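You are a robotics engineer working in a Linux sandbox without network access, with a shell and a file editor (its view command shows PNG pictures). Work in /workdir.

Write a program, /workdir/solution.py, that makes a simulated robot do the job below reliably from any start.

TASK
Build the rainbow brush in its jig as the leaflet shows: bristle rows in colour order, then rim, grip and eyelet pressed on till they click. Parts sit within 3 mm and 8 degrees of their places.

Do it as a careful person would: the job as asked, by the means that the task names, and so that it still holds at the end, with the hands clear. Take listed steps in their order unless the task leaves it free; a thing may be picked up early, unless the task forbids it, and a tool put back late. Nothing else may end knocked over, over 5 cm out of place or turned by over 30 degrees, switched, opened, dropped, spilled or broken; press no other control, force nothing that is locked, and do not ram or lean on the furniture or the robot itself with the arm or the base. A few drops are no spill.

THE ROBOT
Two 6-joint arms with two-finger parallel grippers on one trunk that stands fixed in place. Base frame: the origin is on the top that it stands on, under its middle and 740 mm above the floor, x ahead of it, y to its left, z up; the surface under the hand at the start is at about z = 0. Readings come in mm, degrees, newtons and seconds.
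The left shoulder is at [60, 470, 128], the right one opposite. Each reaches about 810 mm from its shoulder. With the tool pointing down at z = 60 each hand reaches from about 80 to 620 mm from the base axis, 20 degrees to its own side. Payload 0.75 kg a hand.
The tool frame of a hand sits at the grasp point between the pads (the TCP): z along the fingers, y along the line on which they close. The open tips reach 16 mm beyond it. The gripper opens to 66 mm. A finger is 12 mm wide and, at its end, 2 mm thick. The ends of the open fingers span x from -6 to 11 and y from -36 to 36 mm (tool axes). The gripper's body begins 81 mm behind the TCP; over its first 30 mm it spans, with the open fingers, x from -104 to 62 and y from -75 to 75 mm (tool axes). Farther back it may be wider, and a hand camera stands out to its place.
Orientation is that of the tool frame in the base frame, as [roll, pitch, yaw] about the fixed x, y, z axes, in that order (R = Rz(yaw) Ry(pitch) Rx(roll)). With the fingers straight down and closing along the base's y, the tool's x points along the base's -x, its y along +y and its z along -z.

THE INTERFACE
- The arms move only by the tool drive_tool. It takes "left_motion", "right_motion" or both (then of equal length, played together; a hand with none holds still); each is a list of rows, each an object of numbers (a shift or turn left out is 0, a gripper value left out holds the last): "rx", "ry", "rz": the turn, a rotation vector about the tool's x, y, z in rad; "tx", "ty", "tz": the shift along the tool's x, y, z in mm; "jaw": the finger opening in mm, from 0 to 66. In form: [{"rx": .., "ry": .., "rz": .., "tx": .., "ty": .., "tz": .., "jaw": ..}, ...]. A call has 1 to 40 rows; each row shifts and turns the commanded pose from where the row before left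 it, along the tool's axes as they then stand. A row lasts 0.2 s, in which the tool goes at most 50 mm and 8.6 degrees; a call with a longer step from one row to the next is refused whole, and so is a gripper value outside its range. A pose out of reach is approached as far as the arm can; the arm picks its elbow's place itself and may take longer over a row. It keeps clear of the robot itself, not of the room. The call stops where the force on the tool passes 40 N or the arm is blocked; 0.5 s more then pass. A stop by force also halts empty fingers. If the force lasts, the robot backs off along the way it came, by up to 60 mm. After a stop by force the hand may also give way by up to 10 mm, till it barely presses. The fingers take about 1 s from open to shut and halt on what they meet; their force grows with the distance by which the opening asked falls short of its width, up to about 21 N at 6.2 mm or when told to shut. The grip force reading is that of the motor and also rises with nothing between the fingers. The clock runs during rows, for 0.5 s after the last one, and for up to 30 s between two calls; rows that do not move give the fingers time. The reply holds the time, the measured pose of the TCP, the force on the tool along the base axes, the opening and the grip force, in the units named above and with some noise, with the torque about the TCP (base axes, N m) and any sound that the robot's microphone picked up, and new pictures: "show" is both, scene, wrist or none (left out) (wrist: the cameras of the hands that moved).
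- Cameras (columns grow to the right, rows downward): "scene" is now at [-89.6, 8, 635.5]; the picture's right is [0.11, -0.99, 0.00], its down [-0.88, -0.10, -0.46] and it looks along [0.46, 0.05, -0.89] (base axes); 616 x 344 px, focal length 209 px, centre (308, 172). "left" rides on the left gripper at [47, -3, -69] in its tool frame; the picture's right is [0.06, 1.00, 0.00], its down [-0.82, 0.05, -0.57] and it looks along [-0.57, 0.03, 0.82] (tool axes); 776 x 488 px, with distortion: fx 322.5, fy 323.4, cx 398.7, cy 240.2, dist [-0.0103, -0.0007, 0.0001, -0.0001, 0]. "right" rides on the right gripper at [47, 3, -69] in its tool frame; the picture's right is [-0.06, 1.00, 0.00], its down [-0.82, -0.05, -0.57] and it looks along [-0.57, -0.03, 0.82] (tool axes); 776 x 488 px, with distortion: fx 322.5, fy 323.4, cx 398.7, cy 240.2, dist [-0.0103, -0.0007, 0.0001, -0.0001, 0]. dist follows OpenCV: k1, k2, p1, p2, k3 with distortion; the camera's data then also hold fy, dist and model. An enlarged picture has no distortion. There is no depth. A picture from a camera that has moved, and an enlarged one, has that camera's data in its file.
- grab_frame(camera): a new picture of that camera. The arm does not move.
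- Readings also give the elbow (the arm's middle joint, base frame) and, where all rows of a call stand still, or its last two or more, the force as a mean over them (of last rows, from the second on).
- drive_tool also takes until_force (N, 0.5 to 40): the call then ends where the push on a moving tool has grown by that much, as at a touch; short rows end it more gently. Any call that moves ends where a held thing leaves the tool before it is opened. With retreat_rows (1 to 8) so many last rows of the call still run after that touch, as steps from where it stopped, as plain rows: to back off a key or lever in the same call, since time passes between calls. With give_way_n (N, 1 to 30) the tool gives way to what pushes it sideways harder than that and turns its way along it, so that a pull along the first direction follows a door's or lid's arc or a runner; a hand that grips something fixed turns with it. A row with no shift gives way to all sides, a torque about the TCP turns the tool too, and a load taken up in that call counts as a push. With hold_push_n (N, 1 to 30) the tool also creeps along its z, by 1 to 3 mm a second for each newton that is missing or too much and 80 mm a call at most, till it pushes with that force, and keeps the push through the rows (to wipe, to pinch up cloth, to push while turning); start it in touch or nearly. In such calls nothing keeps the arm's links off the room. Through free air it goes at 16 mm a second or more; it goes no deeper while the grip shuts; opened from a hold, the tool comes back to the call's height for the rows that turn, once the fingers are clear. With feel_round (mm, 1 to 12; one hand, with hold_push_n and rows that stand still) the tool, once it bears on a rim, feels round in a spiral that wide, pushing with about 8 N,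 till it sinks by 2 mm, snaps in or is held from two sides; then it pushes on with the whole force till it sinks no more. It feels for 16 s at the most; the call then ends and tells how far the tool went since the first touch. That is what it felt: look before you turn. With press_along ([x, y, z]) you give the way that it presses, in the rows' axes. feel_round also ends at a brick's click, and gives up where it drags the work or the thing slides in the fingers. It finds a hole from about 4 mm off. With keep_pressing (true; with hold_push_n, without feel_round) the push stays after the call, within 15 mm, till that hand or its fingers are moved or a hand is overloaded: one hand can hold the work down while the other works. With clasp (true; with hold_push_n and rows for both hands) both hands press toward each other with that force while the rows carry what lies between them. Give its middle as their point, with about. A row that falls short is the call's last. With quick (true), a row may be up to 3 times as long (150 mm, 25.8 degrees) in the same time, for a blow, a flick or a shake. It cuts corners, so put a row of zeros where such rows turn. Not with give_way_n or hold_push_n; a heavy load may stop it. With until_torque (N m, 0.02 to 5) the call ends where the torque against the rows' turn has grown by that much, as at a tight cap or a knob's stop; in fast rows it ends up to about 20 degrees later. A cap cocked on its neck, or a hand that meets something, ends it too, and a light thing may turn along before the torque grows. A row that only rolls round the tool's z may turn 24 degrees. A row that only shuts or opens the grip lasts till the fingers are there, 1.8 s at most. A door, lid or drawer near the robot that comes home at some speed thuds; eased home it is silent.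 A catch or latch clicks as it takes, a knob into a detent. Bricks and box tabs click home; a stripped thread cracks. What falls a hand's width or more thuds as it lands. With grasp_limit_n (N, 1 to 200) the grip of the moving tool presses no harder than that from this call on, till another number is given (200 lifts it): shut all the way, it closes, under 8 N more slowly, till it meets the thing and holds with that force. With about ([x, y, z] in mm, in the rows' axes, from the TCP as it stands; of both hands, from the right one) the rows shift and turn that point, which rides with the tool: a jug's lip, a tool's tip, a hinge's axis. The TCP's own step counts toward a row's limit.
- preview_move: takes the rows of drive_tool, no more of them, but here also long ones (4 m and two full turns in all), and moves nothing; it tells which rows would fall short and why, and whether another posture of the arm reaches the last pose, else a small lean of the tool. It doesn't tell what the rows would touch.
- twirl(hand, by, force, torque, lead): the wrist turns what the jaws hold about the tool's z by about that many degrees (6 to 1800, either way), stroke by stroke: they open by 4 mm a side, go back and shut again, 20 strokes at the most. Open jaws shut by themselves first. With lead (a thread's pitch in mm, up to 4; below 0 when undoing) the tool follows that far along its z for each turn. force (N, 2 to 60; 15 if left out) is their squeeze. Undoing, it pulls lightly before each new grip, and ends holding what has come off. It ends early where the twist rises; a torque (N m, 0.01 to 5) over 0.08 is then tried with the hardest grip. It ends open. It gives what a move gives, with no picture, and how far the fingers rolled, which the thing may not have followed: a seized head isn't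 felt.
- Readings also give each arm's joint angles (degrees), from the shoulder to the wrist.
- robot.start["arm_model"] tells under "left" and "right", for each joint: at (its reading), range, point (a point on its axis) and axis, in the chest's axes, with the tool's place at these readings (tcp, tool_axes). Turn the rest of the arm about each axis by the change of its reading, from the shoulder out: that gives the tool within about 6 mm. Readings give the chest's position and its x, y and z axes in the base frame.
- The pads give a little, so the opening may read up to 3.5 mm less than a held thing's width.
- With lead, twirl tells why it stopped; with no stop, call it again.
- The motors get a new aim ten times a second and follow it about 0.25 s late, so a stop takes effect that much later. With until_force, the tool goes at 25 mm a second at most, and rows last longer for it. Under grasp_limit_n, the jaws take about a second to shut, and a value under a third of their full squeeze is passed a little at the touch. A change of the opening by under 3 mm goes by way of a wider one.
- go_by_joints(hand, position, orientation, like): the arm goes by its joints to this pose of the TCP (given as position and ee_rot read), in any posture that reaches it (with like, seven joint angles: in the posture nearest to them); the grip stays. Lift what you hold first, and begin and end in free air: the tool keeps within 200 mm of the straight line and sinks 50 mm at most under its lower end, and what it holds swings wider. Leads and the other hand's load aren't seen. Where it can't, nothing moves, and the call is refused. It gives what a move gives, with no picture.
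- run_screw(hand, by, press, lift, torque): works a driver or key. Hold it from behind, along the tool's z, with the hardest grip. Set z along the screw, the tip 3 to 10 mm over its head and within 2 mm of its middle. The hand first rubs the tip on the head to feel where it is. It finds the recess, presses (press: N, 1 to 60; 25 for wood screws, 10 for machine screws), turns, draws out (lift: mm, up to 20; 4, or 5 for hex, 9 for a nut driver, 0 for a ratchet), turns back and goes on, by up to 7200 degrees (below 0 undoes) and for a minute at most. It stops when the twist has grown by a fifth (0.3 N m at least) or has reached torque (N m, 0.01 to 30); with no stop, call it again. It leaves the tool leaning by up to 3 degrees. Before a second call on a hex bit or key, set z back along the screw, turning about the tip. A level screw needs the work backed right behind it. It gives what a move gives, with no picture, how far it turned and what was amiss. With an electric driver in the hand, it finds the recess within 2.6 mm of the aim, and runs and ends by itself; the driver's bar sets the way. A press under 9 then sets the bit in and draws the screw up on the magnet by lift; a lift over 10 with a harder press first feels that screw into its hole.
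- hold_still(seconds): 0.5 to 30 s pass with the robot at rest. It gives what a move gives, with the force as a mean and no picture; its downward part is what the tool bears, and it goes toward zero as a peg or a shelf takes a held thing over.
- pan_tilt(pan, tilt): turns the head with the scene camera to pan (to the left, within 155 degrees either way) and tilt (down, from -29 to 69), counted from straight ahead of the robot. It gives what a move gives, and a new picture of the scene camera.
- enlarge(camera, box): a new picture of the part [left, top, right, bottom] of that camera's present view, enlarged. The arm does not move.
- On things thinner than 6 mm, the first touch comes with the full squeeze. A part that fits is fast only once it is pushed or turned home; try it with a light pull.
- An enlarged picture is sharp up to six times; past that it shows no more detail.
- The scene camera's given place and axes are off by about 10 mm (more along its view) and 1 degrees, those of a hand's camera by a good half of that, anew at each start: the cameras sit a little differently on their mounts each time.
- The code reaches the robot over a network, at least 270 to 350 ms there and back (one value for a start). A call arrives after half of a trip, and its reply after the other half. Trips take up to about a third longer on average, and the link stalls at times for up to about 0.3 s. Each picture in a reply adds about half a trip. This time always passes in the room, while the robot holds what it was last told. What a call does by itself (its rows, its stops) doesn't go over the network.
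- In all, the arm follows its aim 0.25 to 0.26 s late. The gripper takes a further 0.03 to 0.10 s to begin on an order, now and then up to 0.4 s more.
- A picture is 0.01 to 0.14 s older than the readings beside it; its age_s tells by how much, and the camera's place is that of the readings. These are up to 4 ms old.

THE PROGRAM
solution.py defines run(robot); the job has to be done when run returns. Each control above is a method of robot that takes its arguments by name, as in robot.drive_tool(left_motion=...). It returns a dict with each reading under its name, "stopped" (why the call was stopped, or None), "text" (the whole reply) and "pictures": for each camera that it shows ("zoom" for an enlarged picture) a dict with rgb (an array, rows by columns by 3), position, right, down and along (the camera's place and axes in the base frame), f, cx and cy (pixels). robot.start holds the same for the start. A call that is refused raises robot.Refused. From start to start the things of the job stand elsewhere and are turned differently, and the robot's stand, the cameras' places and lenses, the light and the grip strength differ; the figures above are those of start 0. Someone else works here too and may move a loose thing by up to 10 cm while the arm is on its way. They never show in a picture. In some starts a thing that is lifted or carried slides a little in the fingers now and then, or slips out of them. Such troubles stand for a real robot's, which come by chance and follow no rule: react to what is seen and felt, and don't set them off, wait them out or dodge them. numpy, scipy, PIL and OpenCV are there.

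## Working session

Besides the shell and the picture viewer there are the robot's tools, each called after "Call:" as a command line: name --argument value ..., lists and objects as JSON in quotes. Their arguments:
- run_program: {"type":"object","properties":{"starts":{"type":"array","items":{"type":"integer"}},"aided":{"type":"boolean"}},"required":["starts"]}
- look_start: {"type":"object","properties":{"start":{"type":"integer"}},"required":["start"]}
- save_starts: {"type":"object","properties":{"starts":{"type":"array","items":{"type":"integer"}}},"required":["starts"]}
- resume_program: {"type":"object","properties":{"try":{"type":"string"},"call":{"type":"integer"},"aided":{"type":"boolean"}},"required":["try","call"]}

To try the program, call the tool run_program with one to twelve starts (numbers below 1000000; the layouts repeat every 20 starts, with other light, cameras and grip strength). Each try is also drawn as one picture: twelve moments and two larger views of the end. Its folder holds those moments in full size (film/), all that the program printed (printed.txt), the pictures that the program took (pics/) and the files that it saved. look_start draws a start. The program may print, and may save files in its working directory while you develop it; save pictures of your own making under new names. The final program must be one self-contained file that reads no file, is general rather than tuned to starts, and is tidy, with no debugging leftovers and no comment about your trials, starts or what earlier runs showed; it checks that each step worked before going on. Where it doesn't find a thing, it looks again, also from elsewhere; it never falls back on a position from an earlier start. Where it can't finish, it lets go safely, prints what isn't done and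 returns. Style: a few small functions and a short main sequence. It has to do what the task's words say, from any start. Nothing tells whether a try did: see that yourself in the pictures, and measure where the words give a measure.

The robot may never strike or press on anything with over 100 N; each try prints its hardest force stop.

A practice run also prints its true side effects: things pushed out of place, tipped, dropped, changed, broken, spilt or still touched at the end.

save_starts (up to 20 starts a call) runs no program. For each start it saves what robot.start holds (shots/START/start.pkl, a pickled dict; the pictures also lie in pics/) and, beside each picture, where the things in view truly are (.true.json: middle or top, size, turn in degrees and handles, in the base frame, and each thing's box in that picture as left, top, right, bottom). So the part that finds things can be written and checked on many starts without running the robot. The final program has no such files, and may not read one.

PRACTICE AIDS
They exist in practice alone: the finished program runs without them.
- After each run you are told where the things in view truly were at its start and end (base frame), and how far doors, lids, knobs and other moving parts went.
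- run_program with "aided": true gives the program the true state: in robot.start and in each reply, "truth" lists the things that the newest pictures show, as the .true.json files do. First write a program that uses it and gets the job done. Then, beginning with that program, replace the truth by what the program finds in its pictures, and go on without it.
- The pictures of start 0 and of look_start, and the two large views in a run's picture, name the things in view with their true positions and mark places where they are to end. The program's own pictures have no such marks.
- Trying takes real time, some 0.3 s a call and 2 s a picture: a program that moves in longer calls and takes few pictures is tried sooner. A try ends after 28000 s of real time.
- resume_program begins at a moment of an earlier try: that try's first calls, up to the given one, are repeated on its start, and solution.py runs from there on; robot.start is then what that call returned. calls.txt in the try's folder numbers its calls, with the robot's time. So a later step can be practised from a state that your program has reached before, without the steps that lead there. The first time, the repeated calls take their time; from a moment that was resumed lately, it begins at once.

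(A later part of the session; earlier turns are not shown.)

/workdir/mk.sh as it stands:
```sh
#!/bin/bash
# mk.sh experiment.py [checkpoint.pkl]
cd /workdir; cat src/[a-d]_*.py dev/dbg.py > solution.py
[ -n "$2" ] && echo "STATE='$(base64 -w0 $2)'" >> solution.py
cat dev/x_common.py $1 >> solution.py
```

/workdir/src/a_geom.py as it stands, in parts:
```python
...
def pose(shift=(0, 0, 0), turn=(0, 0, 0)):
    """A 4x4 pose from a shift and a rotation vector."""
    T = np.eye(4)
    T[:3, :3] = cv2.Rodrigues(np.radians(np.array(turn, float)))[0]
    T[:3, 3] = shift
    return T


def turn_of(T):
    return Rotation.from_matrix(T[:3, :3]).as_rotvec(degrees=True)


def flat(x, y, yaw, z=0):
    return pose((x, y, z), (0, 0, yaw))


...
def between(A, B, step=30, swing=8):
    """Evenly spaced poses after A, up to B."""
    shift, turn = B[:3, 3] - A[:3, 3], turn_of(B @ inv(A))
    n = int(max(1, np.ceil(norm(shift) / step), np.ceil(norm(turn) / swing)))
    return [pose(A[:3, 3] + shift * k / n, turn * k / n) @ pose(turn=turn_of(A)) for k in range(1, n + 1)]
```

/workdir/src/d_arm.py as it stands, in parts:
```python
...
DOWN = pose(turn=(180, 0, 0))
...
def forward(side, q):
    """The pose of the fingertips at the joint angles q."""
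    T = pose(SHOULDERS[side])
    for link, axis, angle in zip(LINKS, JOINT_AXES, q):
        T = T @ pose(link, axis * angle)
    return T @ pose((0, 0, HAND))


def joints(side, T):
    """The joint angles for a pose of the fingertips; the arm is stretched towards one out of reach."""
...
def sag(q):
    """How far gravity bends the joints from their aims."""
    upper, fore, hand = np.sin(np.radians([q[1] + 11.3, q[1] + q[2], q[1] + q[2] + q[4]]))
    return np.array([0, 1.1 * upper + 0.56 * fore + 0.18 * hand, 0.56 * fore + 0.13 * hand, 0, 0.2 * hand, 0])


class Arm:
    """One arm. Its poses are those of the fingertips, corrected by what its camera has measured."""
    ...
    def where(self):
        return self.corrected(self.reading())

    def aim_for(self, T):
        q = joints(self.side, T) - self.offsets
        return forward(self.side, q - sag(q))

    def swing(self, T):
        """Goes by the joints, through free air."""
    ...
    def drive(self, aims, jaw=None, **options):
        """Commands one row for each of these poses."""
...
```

Call:
run_program --starts '[0,20]' --aided true

```text
start 0: the program ran to its end; ended at 227 s after 129 calls; force stops 0; side effects: none; picture: runs/018_start0/film.png
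truly, at the start (base frame, mm): red bristle row middle [241.0, 36.0, 14.0], turned 180.0 degrees; orange bristle row middle [238.0, -242.0, 14.0], turned 178.0 degrees; yellow bristle row middle [276.0, 296.0, 14.0], turned 49.0 degrees; green bristle row middle [453.0, -212.0, 14.0], turned -57.0 degrees; teal bristle row middle [271.0, -27.0, 14.0], turned 146.0 degrees; blue bristle row middle [484.0, -405.0, 14.0], turned 165.0 degrees; purple bristle row middle [336.0, 206.0, 14.0], turned -51.0 degrees; brush rim middle [134.0, -335.0, 5.0], turned 134.0 degrees; handle grip middle [493.0, 150.0, 6.0], turned -155.0 degrees; hanging eyelet middle [341.0, -295.0, 7.0], turned 63.0 degrees; brush body middle [370.0, -86.0, 16.0], turned -90.0 degrees; leaflet middle [616.0, -133.0, 133.0], turned -96.0 degrees; eyelet stand middle [335.0, -400.0, 5.0], turned -90.0 degrees
truly, at the end (base frame, mm): red bristle row middle [241.0, 36.0, 14.0], turned 180.0 degrees; orange bristle row middle [238.0, -242.0, 14.0], turned 178.0 degrees; yellow bristle row middle [276.0, 296.0, 14.0], turned 49.0 degrees; green bristle row middle [453.0, -212.0, 14.0], turned -57.0 degrees; teal bristle row middle [271.0, -27.0, 14.0], turned 146.0 degrees; purple bristle row middle [336.0, 206.0, 14.0], turned -51.0 degrees; brush rim middle [134.0, -335.0, 5.0], turned 134.0 degrees; handle grip middle [493.0, 150.0, 6.0], turned -155.0 degrees; brush body middle [370.0, -86.0, 16.0], turned -90.0 degrees; leaflet middle [616.0, -133.0, 133.0], turned -96.0 degrees; eyelet stand middle [335.0, -400.0, 5.0], turned -90.0 degrees
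(370, -140, 90) 1 10 gain [ 0.02 -0.1  -0.   -0.07  0.1  -0.06] bias [-0.02 -0.07  0.05  0.02 -0.05  0.04] res [0.09 0.1  0.12 0.1  0.19 0.17] xyz [ 0.12 -0.05  0.45] [0.73 0.76 0.92]
(370, -140, 90) 1 1.5 gain [ 0.01 -0.11  0.02  0.    0.1  -0.1 ] bias [-0.    0.01  0.02  0.01  0.06  0.09] res [0.09 0.11 0.18 0.12 0.15 0.12] xyz [-0.21 -0.21 -0.29] [0.54 0.65 0.99]
(370, -140, 90) 3 1.5 gain [ 0.07  0.    0.1  -0.04  0.06 -0.04] bias [-0.02 -0.   -0.06 -0.04  0.11  0.08] res [0.09 0.09 0.15 0.11 0.17 0.14] xyz [ 0.17 -0.18  0.41] [0.77 0.92 0.6 ]
(200, -100, 90) 1 10 gain [ 0.07 -0.01  0.05 -0.05  0.09 -0.09] bias [-0.03 -0.05  0.06  0.02  0.01 -0.04] res [0.07 0.08 0.1  0.11 0.11 0.18] xyz [ 0.05 -0.28  0.11] [0.54 0.57 0.53]
(200, -100, 90) 1 1.5 gain [-0.01 -0.02  0.    0.   -0.07 -0.13] bias [ 0.02  0.   -0.03  0.08 -0.02  0.  ] res [0.07 0.09 0.15 0.14 0.12 0.14] xyz [-0.3   0.32  0.13] [0.52 0.55 0.46]
(200, -100, 90) 3 1.5 gain [0.05 0.05 0.13 0.01 0.03 0.01] bias [ 0.02 -0.02  0.06 -0.02 -0.01  0.06] res [0.1  0.1  0.15 0.09 0.15 0.18] xyz [-0.24 -0.24 -0.11] [0.84 0.77 0.76]
(420, -30, 90) 1 10 gain [ 0.08 -0.38 -0.21 -0.    0.24 -0.1 ] bias [-0.01 -0.75  1.26 -0.02 -0.48  0.05] res [0.06 0.9  2.13 0.08 1.16 0.1 ] xyz [-0.84 -1.45  1.43] [2.08 2.82 5.13]
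(420, -30, 90) 1 1.5 gain [ 0.06 -0.11  0.38 -0.03  0.3  -0.05] bias [-0.03 -0.11 -0.13  0.08  0.12  0.03] res [0.06 0.29 0.44 0.08 0.4  0.09] xyz [-0.16 -0.12  1.89] [0.78 0.77 3.8 ]
(420, -30, 90) 3 1.5 gain [ 0.1  -0.11  0.13  0.04  0.02  0.02] bias [-0.03 -0.09 -0.11 -0.03  0.13 -0.  ] res [0.07 0.25 0.4  0.09 0.29 0.07] xyz [ 0.13 -0.33  1.22] [1.02 0.71 2.64]

start 20: the program ran to its end; ended at 222 s after 129 calls; force stops 0; side effects: none; picture: runs/018_start20/film.png
truly, at the start (base frame, mm): red bristle row middle [241.0, 36.0, 14.0], turned 180.0 degrees; orange bristle row middle [238.0, -242.0, 14.0], turned 178.0 degrees; yellow bristle row middle [276.0, 296.0, 14.0], turned 49.0 degrees; green bristle row middle [453.0, -212.0, 14.0], turned -57.0 degrees; teal bristle row middle [271.0, -27.0, 14.0], turned 146.0 degrees; blue bristle row middle [484.0, -405.0, 14.0], turned 165.0 degrees; purple bristle row middle [336.0, 206.0, 14.0], turned -51.0 degrees; brush rim middle [134.0, -335.0, 5.0], turned 134.0 degrees; handle grip middle [493.0, 150.0, 6.0], turned -155.0 degrees; hanging eyelet middle [341.0, -295.0, 7.0], turned 63.0 degrees; brush body middle [370.0, -86.0, 16.0], turned -90.0 degrees; leaflet middle [616.0, -133.0, 133.0], turned -96.0 degrees; eyelet stand middle [335.0, -400.0, 5.0], turned -90.0 degrees
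truly, at the end (base frame, mm): red bristle row middle [241.0, 36.0, 14.0], turned 180.0 degrees; orange bristle row middle [238.0, -242.0, 14.0], turned 178.0 degrees; yellow bristle row middle [276.0, 296.0, 14.0], turned 49.0 degrees; green bristle row middle [453.0, -212.0, 14.0], turned -57.0 degrees; teal bristle row middle [271.0, -27.0, 14.0], turned 146.0 degrees; purple bristle row middle [336.0, 206.0, 14.0], turned -51.0 degrees; brush rim middle [134.0, -335.0, 5.0], turned 134.0 degrees; handle grip middle [493.0, 150.0, 6.0], turned -155.0 degrees; brush body middle [370.0, -86.0, 16.0], turned -90.0 degrees; leaflet middle [616.0, -133.0, 133.0], turned -96.0 degrees; eyelet stand middle [335.0, -400.0, 5.0], turned -90.0 degrees
(370, -140, 90) 1 10 gain [ 0.02 -0.07  0.02 -0.04 -0.01 -0.06] bias [-0.   -0.04 -0.01  0.04  0.06  0.04] res [0.07 0.14 0.22 0.11 0.13 0.13] xyz [-0.15 -0.06  0.47] [0.6  0.82 0.76]
(370, -140, 90) 1 1.5 gain [ 0.06 -0.09  0.06 -0.02  0.04 -0.06] bias [-0.04 -0.02  0.02  0.04  0.06  0.01] res [0.08 0.11 0.2  0.09 0.17 0.11] xyz [-0.09 -0.32  0.16] [0.81 0.84 0.77]
(370, -140, 90) 3 1.5 gain [ 0.03  0.02  0.14  0.01  0.07 -0.04] bias [ 0.04 -0.03 -0.01 -0.01  0.14  0.14] res [0.06 0.1  0.12 0.1  0.12 0.14] xyz [-0.35  0.    0.41] [0.72 0.61 0.75]
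(200, -100, 90) 1 10 gain [ 0.05 -0.    0.07 -0.08  0.08 -0.08] bias [-0.01 -0.03  0.02  0.07  0.02 -0.02] res [0.1  0.07 0.1  0.09 0.16 0.17] xyz [-0.17 -0.04  0.1 ] [0.55 0.79 0.54]
(200, -100, 90) 1 1.5 gain [ 0.05 -0.01  0.03 -0.07  0.04 -0.08] bias [-0.02 -0.07  0.07 -0.03 -0.02  0.03] res [0.11 0.12 0.17 0.09 0.19 0.14] xyz [ 0.11 -0.3   0.18] [0.57 0.68 0.52]
(200, -100, 90) 3 1.5 gain [ 0.02  0.1   0.13 -0.03  0.07 -0.04] bias [ 0.   -0.05  0.04  0.03  0.04 -0.02] res [0.06 0.1  0.11 0.1  0.14 0.12] xyz [-0.28 -0.3   0.02] [0.56 0.56 0.71]
(420, -30, 90) 1 10 gain [ 0.08 -0.45 -0.57 -0.1  -0.02 -0.09] bias [-0.04 -0.48  0.83  0.03 -0.25  0.04] res [0.08 0.59 0.91 0.08 0.52 0.13] xyz [-0.51 -1.35  0.75] [2.42 2.89 4.15]
(420, -30, 90) 1 1.5 gain [ 0.05 -0.25  0.04 -0.02  0.07 -0.05] bias [-0.04 -0.04  0.02  0.04 -0.03 -0.05] res [0.08 0.27 0.48 0.07 0.34 0.07] xyz [ 0.2  -0.06  0.39] [0.81 0.78 2.98]
(420, -30, 90) 3 1.5 gain [ 0.06 -0.29  0.05 -0.05  0.13  0.01] bias [-0.01 -0.14  0.07  0.02  0.03 -0.07] res [0.07 0.23 0.41 0.06 0.3  0.1 ] xyz [-0.11 -0.19  1.03] [1.08 0.43 3.58]
```

```bash
cd /workdir; cat > dev/e13.py <<'E'
def glide(a,T,B,hold,wig,relax,step=8):
    q=joints(a.side,a.where()); aims=[]
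    for P in between(a.where(),T,step,4):
        n=joints(a.side,P); r=n-a.offsets; aims.append(forward(a.side,r-sag(r)+B*np.clip((n-q)/.05,-1,1))); s=np.clip((n-q)/.05,-1,1); q=n
    aims=aims+aims[-1:]*hold+[a.aim_for(T)]*relax
    aims=[A@pose((0,0,0),(0,0,wig*(-1)**k)) for k,A in enumerate(aims)]
    a.drive(aims+[aims[-1]@pose((0,0,0),(0,0,wig*(-1)**len(aims)))]); return s
def main(robot):
    R=Arm(robot,'right'); rng=np.random.default_rng(0); B=np.array([.29,.7,.55,.12,.1,.22]); D=[]
    for c in ((370,-140,90),):
      T0=flat(c[0],c[1],-90,c[2])@DOWN; R.swing(T0)
      for hold,sz,wig,relax in ((2,3,0,1),(2,3,.4,1),(3,3,.4,3),(3,3,.8,3),(2,3,0,0),(3,3,.8,0)):
        E=[];S=[];X=[]
        for i in range(20):
            T=pose(T0[:3,3]+rng.normal(0,sz,3))@pose(turn=turn_of(T0))@pose(turn=rng.normal(0,sz/5,3)); s=glide(R,T,B,hold,wig,relax)
            E.append(joints('right',R.where())-joints('right',T)); S.append(s); X.append(R.where()[:3,3]-T[:3,3])
        E,S=np.array(E),np.array(S); fit=np.array([np.polyfit(S[:,j],E[:,j],1) for j in range(6)])
        print(hold,wig,relax,'gain',fit[:,0],'res',(E-S*fit[:,0]-fit[:,1]).std(0),'xyz',np.mean(X,0),np.std(X,0))
E
./mk.sh dev/e13.py
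```

```text
(no output)
```

Call:
run_program --starts '[0]' --aided true

```text
start 0: the program ran to its end; ended at 252 s after 121 calls; force stops 0; side effects: none; picture: runs/019_start0/film.png
truly, at the start (base frame, mm): red bristle row middle [241.0, 36.0, 14.0], turned 180.0 degrees; orange bristle row middle [238.0, -242.0, 14.0], turned 178.0 degrees; yellow bristle row middle [276.0, 296.0, 14.0], turned 49.0 degrees; green bristle row middle [453.0, -212.0, 14.0], turned -57.0 degrees; teal bristle row middle [271.0, -27.0, 14.0], turned 146.0 degrees; blue bristle row middle [484.0, -405.0, 14.0], turned 165.0 degrees; purple bristle row middle [336.0, 206.0, 14.0], turned -51.0 degrees; brush rim middle [134.0, -335.0, 5.0], turned 134.0 degrees; handle grip middle [493.0, 150.0, 6.0], turned -155.0 degrees; hanging eyelet middle [341.0, -295.0, 7.0], turned 63.0 degrees; brush body middle [370.0, -86.0, 16.0], turned -90.0 degrees; leaflet middle [616.0, -133.0, 133.0], turned -96.0 degrees; eyelet stand middle [335.0, -400.0, 5.0], turned -90.0 degrees
truly, at the end (base frame, mm): red bristle row middle [241.0, 36.0, 14.0], turned 180.0 degrees; orange bristle row middle [238.0, -242.0, 14.0], turned 178.0 degrees; yellow bristle row middle [276.0, 296.0, 14.0], turned 49.0 degrees; green bristle row middle [453.0, -212.0, 14.0], turned -57.0 degrees; teal bristle row middle [271.0, -27.0, 14.0], turned 146.0 degrees; blue bristle row middle [484.0, -405.0, 14.0], turned 165.0 degrees; purple bristle row middle [336.0, 206.0, 14.0], turned -51.0 degrees; brush rim middle [134.0, -335.0, 5.0], turned 134.0 degrees; handle grip middle [493.0, 150.0, 6.0], turned -155.0 degrees; brush body middle [370.0, -86.0, 16.0],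 turned -90.0 degrees; leaflet middle [616.0, -133.0, 133.0], turned -96.0 degrees; eyelet stand middle [335.0, -400.0, 5.0], turned -90.0 degrees
2 0 1 gain [ 0.   -0.06  0.   -0.01  0.08 -0.05] res [0.1  0.11 0.15 0.11 0.12 0.16] xyz [ 0.2  -0.02  0.26] [0.73 0.66 0.57]
2 0.4 1 gain [ 0.05 -0.01  0.07  0.01  0.07 -0.04] res [0.07 0.09 0.11 0.11 0.15 0.14] xyz [ 0.12 -0.17  0.47] [0.66 0.72 0.64]
3 0.4 3 gain [ 0.05 -0.03  0.04 -0.   -0.02  0.02] res [0.06 0.09 0.13 0.09 0.13 0.13] xyz [-0.02 -0.15  0.18] [0.82 0.67 0.72]
3 0.8 3 gain [ 0.07  0.07  0.14 -0.   -0.04  0.03] res [0.06 0.09 0.11 0.07 0.14 0.21] xyz [-0.11 -0.39  0.09] [0.87 0.92 1.01]
2 0 0 gain [ 0.01  0.    0.09 -0.06 -0.03 -0.06] res [0.07 0.07 0.12 0.11 0.14 0.1 ] xyz [ 0.21 -0.34 -0.11] [0.47 0.45 0.6 ]
3 0.8 0 gain [0.07 0.07 0.18 0.08 0.09 0.12] res [0.06 0.09 0.17 0.07 0.17 0.19] xyz [ 0.01 -0.2   0.12] [0.6  0.84 0.56]
```

```bash
cd /workdir; ls; wc -l src/*.py dev/*.py; cat mk.sh; cat src/a_geom.py src/b_shapes.py
```

```text
dev
last.sh
mk.sh
mont.py
pics
runs
shots
solution.py
src
start0
v
   43 src/a_geom.py
   75 src/b_shapes.py
  211 src/c_vision.py
  120 src/d_arm.py
   17 dev/an1.py
    6 dev/an2.py
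   20 dev/an3.py
   29 dev/an4.py
   21 dev/an5.py
   16 dev/an6.py
   57 dev/base.py
   34 dev/cal1.py
   43 dev/cal2.py
   26 dev/cal3.py
   16 dev/col.py
   49 dev/dbg.py
   15 dev/e1.py
    9 dev/e10.py
   17 dev/e11.py
   20 dev/e12.py
   18 dev/e13.py
   47 dev/e2.py
   18 dev/e3.py
   22 dev/e4.py
   11 dev/e5.py
   12 dev/e6.py
   15 dev/e7.py
   17 dev/e8.py
   12 dev/e9.py
   26 dev/kin.py
   60 dev/prt.py
   24 dev/servo.py
   97 dev/trk.py
   25 dev/vis.py
   54 dev/x_common.py
 1302 total
#!/bin/bash
# mk.sh experiment.py [checkpoint.pkl]
cd /workdir; cat src/[a-d]_*.py dev/dbg.py > solution.py
[ -n "$2" ] && echo "STATE='$(base64 -w0 $2)'" >> solution.py
cat dev/x_common.py $1 >> solution.py
import cv2
import numpy as np
from numpy.linalg import inv, norm
from scipy.optimize import least_squares
from scipy.spatial.transform import Rotation


# ------------------------------------------------------------------ geometry (mm, degrees)

def pose(shift=(0, 0, 0), turn=(0, 0, 0)):
    """A 4x4 pose from a shift and a rotation vector."""
    T = np.eye(4)
    T[:3, :3] = cv2.Rodrigues(np.radians(np.array(turn, float)))[0]
    T[:3, 3] = shift
    return T


def turn_of(T):
    return Rotation.from_matrix(T[:3, :3]).as_rotvec(degrees=True)


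def flat(x, y, yaw, z=0):
    return pose((x, y, z), (0, 0, yaw))


def yaw_of(T):
    return np.degrees(np.arctan2(T[1, 0] - T[0, 1], T[0, 0] + T[1, 1]))


def apply(T, points):
    return np.asarray(points) @ T[:3, :3].T + T[:3, 3]


def raised(T, dz):
    return pose((0, 0, dz)) @ T


def between(A, B, step=30, swing=8):
    """Evenly spaced poses after A, up to B."""
    shift, turn = B[:3, 3] - A[:3, 3], turn_of(B @ inv(A))
    n = int(max(1, np.ceil(norm(shift) / step), np.ceil(norm(turn) / swing)))
    return [pose(A[:3, 3] + shift * k / n, turn * k / n) @ pose(turn=turn_of(A)) for k in range(1, n + 1)]


# ------------------------------------------------------------------ shapes, as lists of convex solids

def oval(a, b, z, power=2, n=32, at=(0, 0)):
    t = np.arange(n) * 2 * np.pi / n
    c, s = np.cos(t), np.sin(t)
    return np.c_[at[0] + a * np.sign(c) * abs(c) ** (2 / power),
                 at[1] + b * np.sign(s) * abs(s) ** (2 / power), np.full(n, z)]


def block(width, length, height, radius):
    """A box with rounded edges, standing on z = 0."""
    ball = np.array(list(np.ndindex(2, 2, 2))[1:], float)
    ball *= radius / norm(ball, axis=1, keepdims=True)
    corner = np.array([width, length, height]) / 2 - radius + ball
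    return np.vstack([corner * (1 - 2 * np.array(s)) for s in np.ndindex(2, 2, 2)]) + (0, 0, height / 2)


def row_solids(length, count, pitch):
    solids = [block(9, length, 9, 1.1)]
    for at in [(x, (k - (count - 1) / 2) * pitch) for x in (-2.2, 2.2) for k in range(count)]:
        for sections in (((1.05, 8.7), (0.75, 25.9)), ((1.17, 25.9), (0.95, 28))):
            solids.append(np.vstack([oval(r, r, z, n=6, at=at) for r, z in sections]))
    return solids


def rim_solids():
    sections = ((62, 29, 0), (62, 29, 8.2), (61.4, 28.4, 8.8), (51.2, 17.6, 8.8), (51.2, 17.6, 4))
    rings = np.stack([oval(a, b, z, 3, 48) for a, b, z in sections], 1)
    return [np.vstack([rings[k - 1], rings[k]]) for k in range(48)]


def eyelet_solids():
    return [np.vstack([oval(r, r, z) for r, z in sections])
            for sections in (((9, 6), (9, 12.5), (7.5, 14)), ((5, 0), (5, 6)))]


def finger_solids(opening, length):
    """The last millimetres of both fingers, in the frame of the fingertips."""
    return [np.array([(u * (5 + 0.36 * d), side * (opening / 2 - 0.1 + y), -d)
                      for d in (0, length) for u in (1, -1) for y in (0.09 * d, 1.55 + 0.36 * d)])
            for side in (1, -1)]


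SLOT_LENGTHS = (29.8, 37.8, 42.8, 44.8, 42.8, 37.8, 29.8)
HEAD, POCKET, HOLE = 54, -53, -101      # along the brush body, which is the x axis of the jig


def jig_edges():
    """Points on the jig's edges, their directions, and the sign of the brightness step outwards."""
    def outline(corners, sign, step=2.0):
        for a, b in zip(corners, np.roll(corners, -1, 0)):
            n = max(1, int(norm(b - a) / step) - 1)
            for k in range(n):
                yield [*(a + (b - a) * (k + 1) / (n + 1)), *(b - a), sign]

    def rectangle(x, width, length, z):
        return np.array([(x + u * width / 2, v * length / 2, z) for u, v in ((-1, -1), (1, -1), (1, 1), (-1, 1))])

    edges = []
    for k, length in enumerate(SLOT_LENGTHS):
        edges += outline(rectangle(HEAD + 14 * (k - 3), 9.8, length, 24), 1)
    edges += outline(oval(55.9, 24.3, 24, 3, 96, (HEAD, 0)), 0, 9)
    edges += [e for e in outline(oval(62, 29, 20, 3, 96, (HEAD, 0)), 0, 9) if e[0] > 0 or abs(e[1]) > 13]
    handle = np.array([(-8, 11.8, 20), (-104, 14, 20), (-112, 12, 20), (-116, 7, 20)])
    edges += [e for e in outline(np.vstack([handle, handle[::-1] * (1, -1, 1)]), 0, 2.5) if e[0] < -9]
    edges += outline(rectangle(POCKET, 60.8, 15.8, 20), 1)
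    edges += outline(oval(5.3, 5.3, 20, at=(HOLE, 0)), 1)
    edges += [e for e in outline(rectangle(0, 280, 92, 8), -1, 5) if abs(e[0]) < 134 or abs(e[1]) < 40]
    edges = np.array(edges)
    return edges[:, :3], edges[:, 3:6], edges[:, 6]


JIG_EDGES = jig_edges()
```

```bash
cd /workdir; cat src/c_vision.py
```

```text
# ------------------------------------------------------------------ fitting shapes to pictures

class View:
    """An enlarged picture. Poses of things in it are given in the frame of its camera."""

    def __init__(self, picture, balance=1.0):
        self.rgb = cv2.GaussianBlur(picture["rgb"].astype(np.float32), (0, 0), 0.7) * np.float32(balance)
        self.grey = np.sqrt(self.rgb.mean(2) + 5)
        self.f, self.centre = picture["f"], np.array([picture["cx"], picture["cy"]]) - 0.5
        axes = Rotation.from_matrix(np.array([picture[k] for k in ("right", "down", "along")]).T)
        self.camera = pose(picture["position"], axes.as_rotvec(degrees=True))
        self.hidden = np.zeros(self.grey.shape, np.uint8)

    def project(self, X):
        return X[..., :2] / np.maximum(X[..., 2:], 5) * self.f + self.centre

    def ray(self, uv):
        return np.append((uv - self.centre) / self.f, 1)

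    def normals(self, T, points, directions):
        X = apply(T, points)
        uv = self.project(X)
        t = self.project(X + 0.01 * directions @ T[:3, :3].T) - uv
        return uv, t[:, ::-1] * (-1, 1) / (norm(t, axis=1, keepdims=True) + 1e-12)

    def sees(self, uv):
        inside = np.all((uv > 4) & (uv < np.array(self.grey.shape[::-1]) - 5), axis=1)
        return inside & (pixel(self.hidden, uv) == 0)

    def hulls(self, T, solids):
        for solid in solids:
            uv = np.clip(self.project(apply(T, solid)), -9e3, 9e3).astype(np.float32)
            order = cv2.convexHull(uv, returnPoints=False).ravel()
            yield solid[order], uv[order]

    def mask(self, T, solids):
        mask = np.zeros(self.grey.shape, np.uint8)
        for _, uv in self.hulls(T, solids):
            cv2.fillConvexPoly(mask, np.rint(uv * 16).astype(np.int32), 1, cv2.LINE_8, 4)
        return mask

    def hide(self, T, solids, margin=4):
        self.hidden |= grown(self.mask(T, solids), margin)

    def silhouette(self, T, solids, step=4):
        """Points of the solids that lie on their common outline, with the outline's directions."""
        points, directions = [], []
        for corners, uv in self.hulls(T, solids):
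            along = np.r_[0, np.cumsum(norm(np.roll(uv, -1, 0) - uv, axis=1))]
            s = np.arange(step / 2, min(along[-1], 5e3), step)
            k = np.searchsorted(along, s, "right") - 1
            side = np.roll(corners, -1, 0)[k] - corners[k]
            points.append(corners[k] + side * ((s - along[k]) / np.diff(along)[k])[:, None])
            directions.append(-side)
        points, directions, mask = np.vstack(points), np.vstack(directions), self.mask(T, solids)
        uv, n = self.normals(T, points, directions)
        outer = (pixel(mask, uv + 1.6 * n) == 0) & (pixel(mask, uv + 3.5 * n) == 0)
        return points[outer], directions[outer]


def pixel(image, uv):
    u, v = np.rint(uv).astype(int).T
    return image[np.clip(v, 0, image.shape[0] - 1), np.clip(u, 0, image.shape[1] - 1)]


def grown(mask, margin):
    return cv2.dilate(mask, cv2.getStructuringElement(cv2.MORPH_ELLIPSE, (2 * margin + 1,) * 2))


def profiles(image, uv, n, reach):
    """The image along each normal, from inside to outside."""
    steps = np.arange(-reach, reach + 1)[None, :, None]
    lines = [((uv + k * n[:, ::-1] * (-1, 1))[:, None] + steps * n[:, None]).astype(np.float32) for k in (-1.2, 0, 1.2)]
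    return np.mean([cv2.remap(image, line, None, cv2.INTER_LINEAR, borderMode=cv2.BORDER_REPLICATE) for line in lines], 0)


def strongest(steps):
    """For each profile of steps, the place and height of its best peak, near ones preferred."""
    a, b, c = steps[:, :-2], steps[:, 1:-1], steps[:, 2:]
    s = np.arange(b.shape[1]) - b.shape[1] // 2
    score = np.where((b >= a) & (b >= c), np.sqrt(np.maximum(b, 0)), 0) * np.exp(-0.8 * (s / s[-1]) ** 2)
    k = np.arange(len(b)), score.argmax(1)
    offset = s[k[1]] + np.clip((a[k] - c[k]) / np.minimum(2 * (a[k] - 2 * b[k] + c[k]), -1e-6), -0.5, 0.5)
    return offset, np.where(score[k] > 0, b[k], 0)


def grey_steps(view, signs):
    def measure(uv, n, reach):
        p = profiles(view.grey, uv, n, reach + 2)
        steps = p[:, 2:] - p[:, :-2]
        offset, height = strongest(np.where(signs[:, None] == 0, abs(steps), steps * signs[:, None]))
        return offset, np.clip((height - 0.08) / 0.25, 0, 1)
    return measure


def colour_steps(view, likeness):
    image = np.dstack([view.rgb, likeness])

    def measure(uv, n, reach):
        p = profiles(image, uv, n, reach + 4)
        gate = (0.1 + p[:, :-6, 3]) * (1 - 0.7 * p[:, 6:, 3])
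        steps = norm(p[:, 4:-2, :3] - p[:, 2:-4, :3], axis=2)
        offset, height = strongest(steps * cv2.blur(gate, (5, 1)))
        return offset, np.clip((height - 1.5) / 5, 0, 1)
    return measure


def refine(view, T, edges, measure, spread, reaches, expected=None):
    """Moves the pose T till its edges lie on those of the picture.

    spread tells how far each of its six coordinates may be from the expected pose.
    Gives the pose, and the share of the visible edges that the picture confirms."""
    expected, stiffness, share = T if expected is None else expected, 1 / np.square(spread), 0
    for reach in reaches:
        points, directions = edges(T)
        if len(points) < 12:
            return T, 0
        uv, n = view.normals(T, points, directions)
        offset, weight = measure(uv, n, reach)
        goal, seen, scale = uv + offset[:, None] * n, view.sees(uv), max(1, reach / 3)
        for _ in range(4):
            X = apply(T, points)
            miss = ((goal - view.project(X)) * n).sum(1)
            pull = (view.f / X[:, 2:] * np.c_[n, -(n * X[:, :2]).sum(1) / X[:, 2]]) @ T[:3, :3]
            J = np.c_[pull, np.radians(np.cross(points, pull))]
            w = 0.2 * weight * seen / (scale + miss ** 2 / scale) ** 2
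            back = inv(T) @ expected
            x = np.linalg.solve(J.T @ (J * w[:, None]) + np.diag(stiffness),
                                J.T @ (w * miss) + stiffness * np.r_[back[:3, 3], turn_of(back)])
            T = T @ pose(x[:3], x[3:])
        share = (weight * seen * (abs(miss) < 1.2)).sum() / max(seen.sum(), 40)
    return T, share


def on_plane(view, T, uv, height):
    """Where the ray through a pixel meets the plane z = height of the pose T, in the frame of T."""
    eye, ray = inv(T)[:3, 3], view.ray(uv) @ T[:3, :3]
    return eye + ray * (height - eye[2]) / ray[2]


def shifted(view, T, anchor, shift):
    """The pose, slid in its own xy plane so that the anchor point moves by some pixels."""
    return T @ pose(on_plane(view, T, view.project(apply(T, anchor)) + shift, anchor[2]) - anchor)


def search_edges(view, guesses, edges, signs, reach):
    """The guess, shifted by up to reach pixels, whose edges meet the most brightness steps."""
    small = cv2.resize(cv2.GaussianBlur(view.grey, (0, 0), 2), None, fx=1 / 3, fy=1 / 3, interpolation=cv2.INTER_AREA)
    gu, gv = (np.pad(cv2.Sobel(small, -1, k, 1 - k) / 8, reach) for k in (1, 0))
    shifts, found = np.arange(-reach // 3, reach // 3 + 1), []
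    for T in guesses:
        points, directions = edges(T)
        uv, n = view.normals(T, points, directions)
        seen = view.sees(uv)
        if seen.sum() < 12:
            continue
        u, v = (np.rint((uv[seen] - 1) / 3).astype(int) + reach).T
        at = v[:, None, None] + shifts[:, None], u[:, None, None] + shifts
        sign = np.broadcast_to(signs, seen.shape)[seen, None, None]
        step = gu[at] * n[seen, 0, None, None] + gv[at] * n[seen, 1, None, None]
        _, score, _, best = cv2.minMaxLoc(np.clip(np.where(sign == 0, abs(step), step * sign), -0.3, 0.3).sum(0))
        found.append((score, shifted(view, T, points[seen].mean(0), 3 * shifts[list(best)])))
    return max(found, key=lambda f: f[0])[1] if found else guesses[0]


def search_region(view, likeness, guesses, solids, reach):
    """The guess, shifted by up to reach pixels, that holds the most of a colour and has the least around it."""
    def half(image):
        return np.pad(cv2.resize(image.astype(np.float32), None, fx=0.5, fy=0.5, interpolation=cv2.INTER_AREA), reach)

    votes, r, found = half((2 * likeness - 1) * (1 - view.hidden)), reach // 2, [(0, guesses[0])]
    for T in guesses:
        mask = half(view.mask(T, solids))
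        x, y, w, h = cv2.boundingRect((mask > 0).astype(np.uint8))
        if w:
            scores = cv2.matchTemplate(votes[y - r:y + h + r, x - r:x + w + r], mask[y:y + h, x:x + w], cv2.TM_CCORR)
            _, score, _, best = cv2.minMaxLoc(scores)
            found.append((score, shifted(view, T, np.vstack(solids).mean(0), 2 * (np.array(best) - r))))
    return max(found, key=lambda f: f[0])[1]


def fit_jig(view, T, reach=0):
    points, directions, signs = JIG_EDGES
    if reach:
        guesses = [pose((0, 0, dz)) @ T @ flat(0, 0, yaw) for yaw in (-6, -3, 0, 3, 6) for dz in (-12, -6, 0, 6, 12)]
        T = search_edges(view, guesses, lambda _: (points, directions), signs, reach)
    return refine(view, T, lambda _: (points, directions), grey_steps(view, signs), (20, 20, 20, 5, 5, 5), (12, 9, 6, 4, 3, 3))


def fit_fingers(view, T, opening):
    def edges(T):
        points, directions = view.silhouette(T, finger_solids(opening, 40), 3)
        return points[points[:, 2] > -22], directions[points[:, 2] > -22]

    guess = search_edges(view, [pose((0, 0, dz)) @ T for dz in range(-10, 11, 2)], edges, 1, 75)
    return refine(view, guess, edges, grey_steps(view, np.ones(1)), (9, 9, 9, 0.5, 0.5, 0.5), (12, 9, 6, 4, 3, 3))


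def likeness(view, part):
    """How much each pixel has the colour of the part, from 0 to 1."""
    hue, saturation, _ = cv2.split(cv2.cvtColor(view.rgb / 255, cv2.COLOR_RGB2HSV))
    off = abs((hue - part.hue + 180) % 360 - 180)
    return np.clip(2 - off / part.hue_range, 0, 1) * np.clip((saturation - part.saturation) / 0.12, 0, 1)


def fit_part(view, part, guesses, reach, spread):
    like = likeness(view, part)
    T = search_region(view, like, guesses, part.solids, reach)
    return refine(view, T, lambda T: view.silhouette(T, part.solids), colour_steps(view, like), spread, (8, 6, 4, 3, 3))
```

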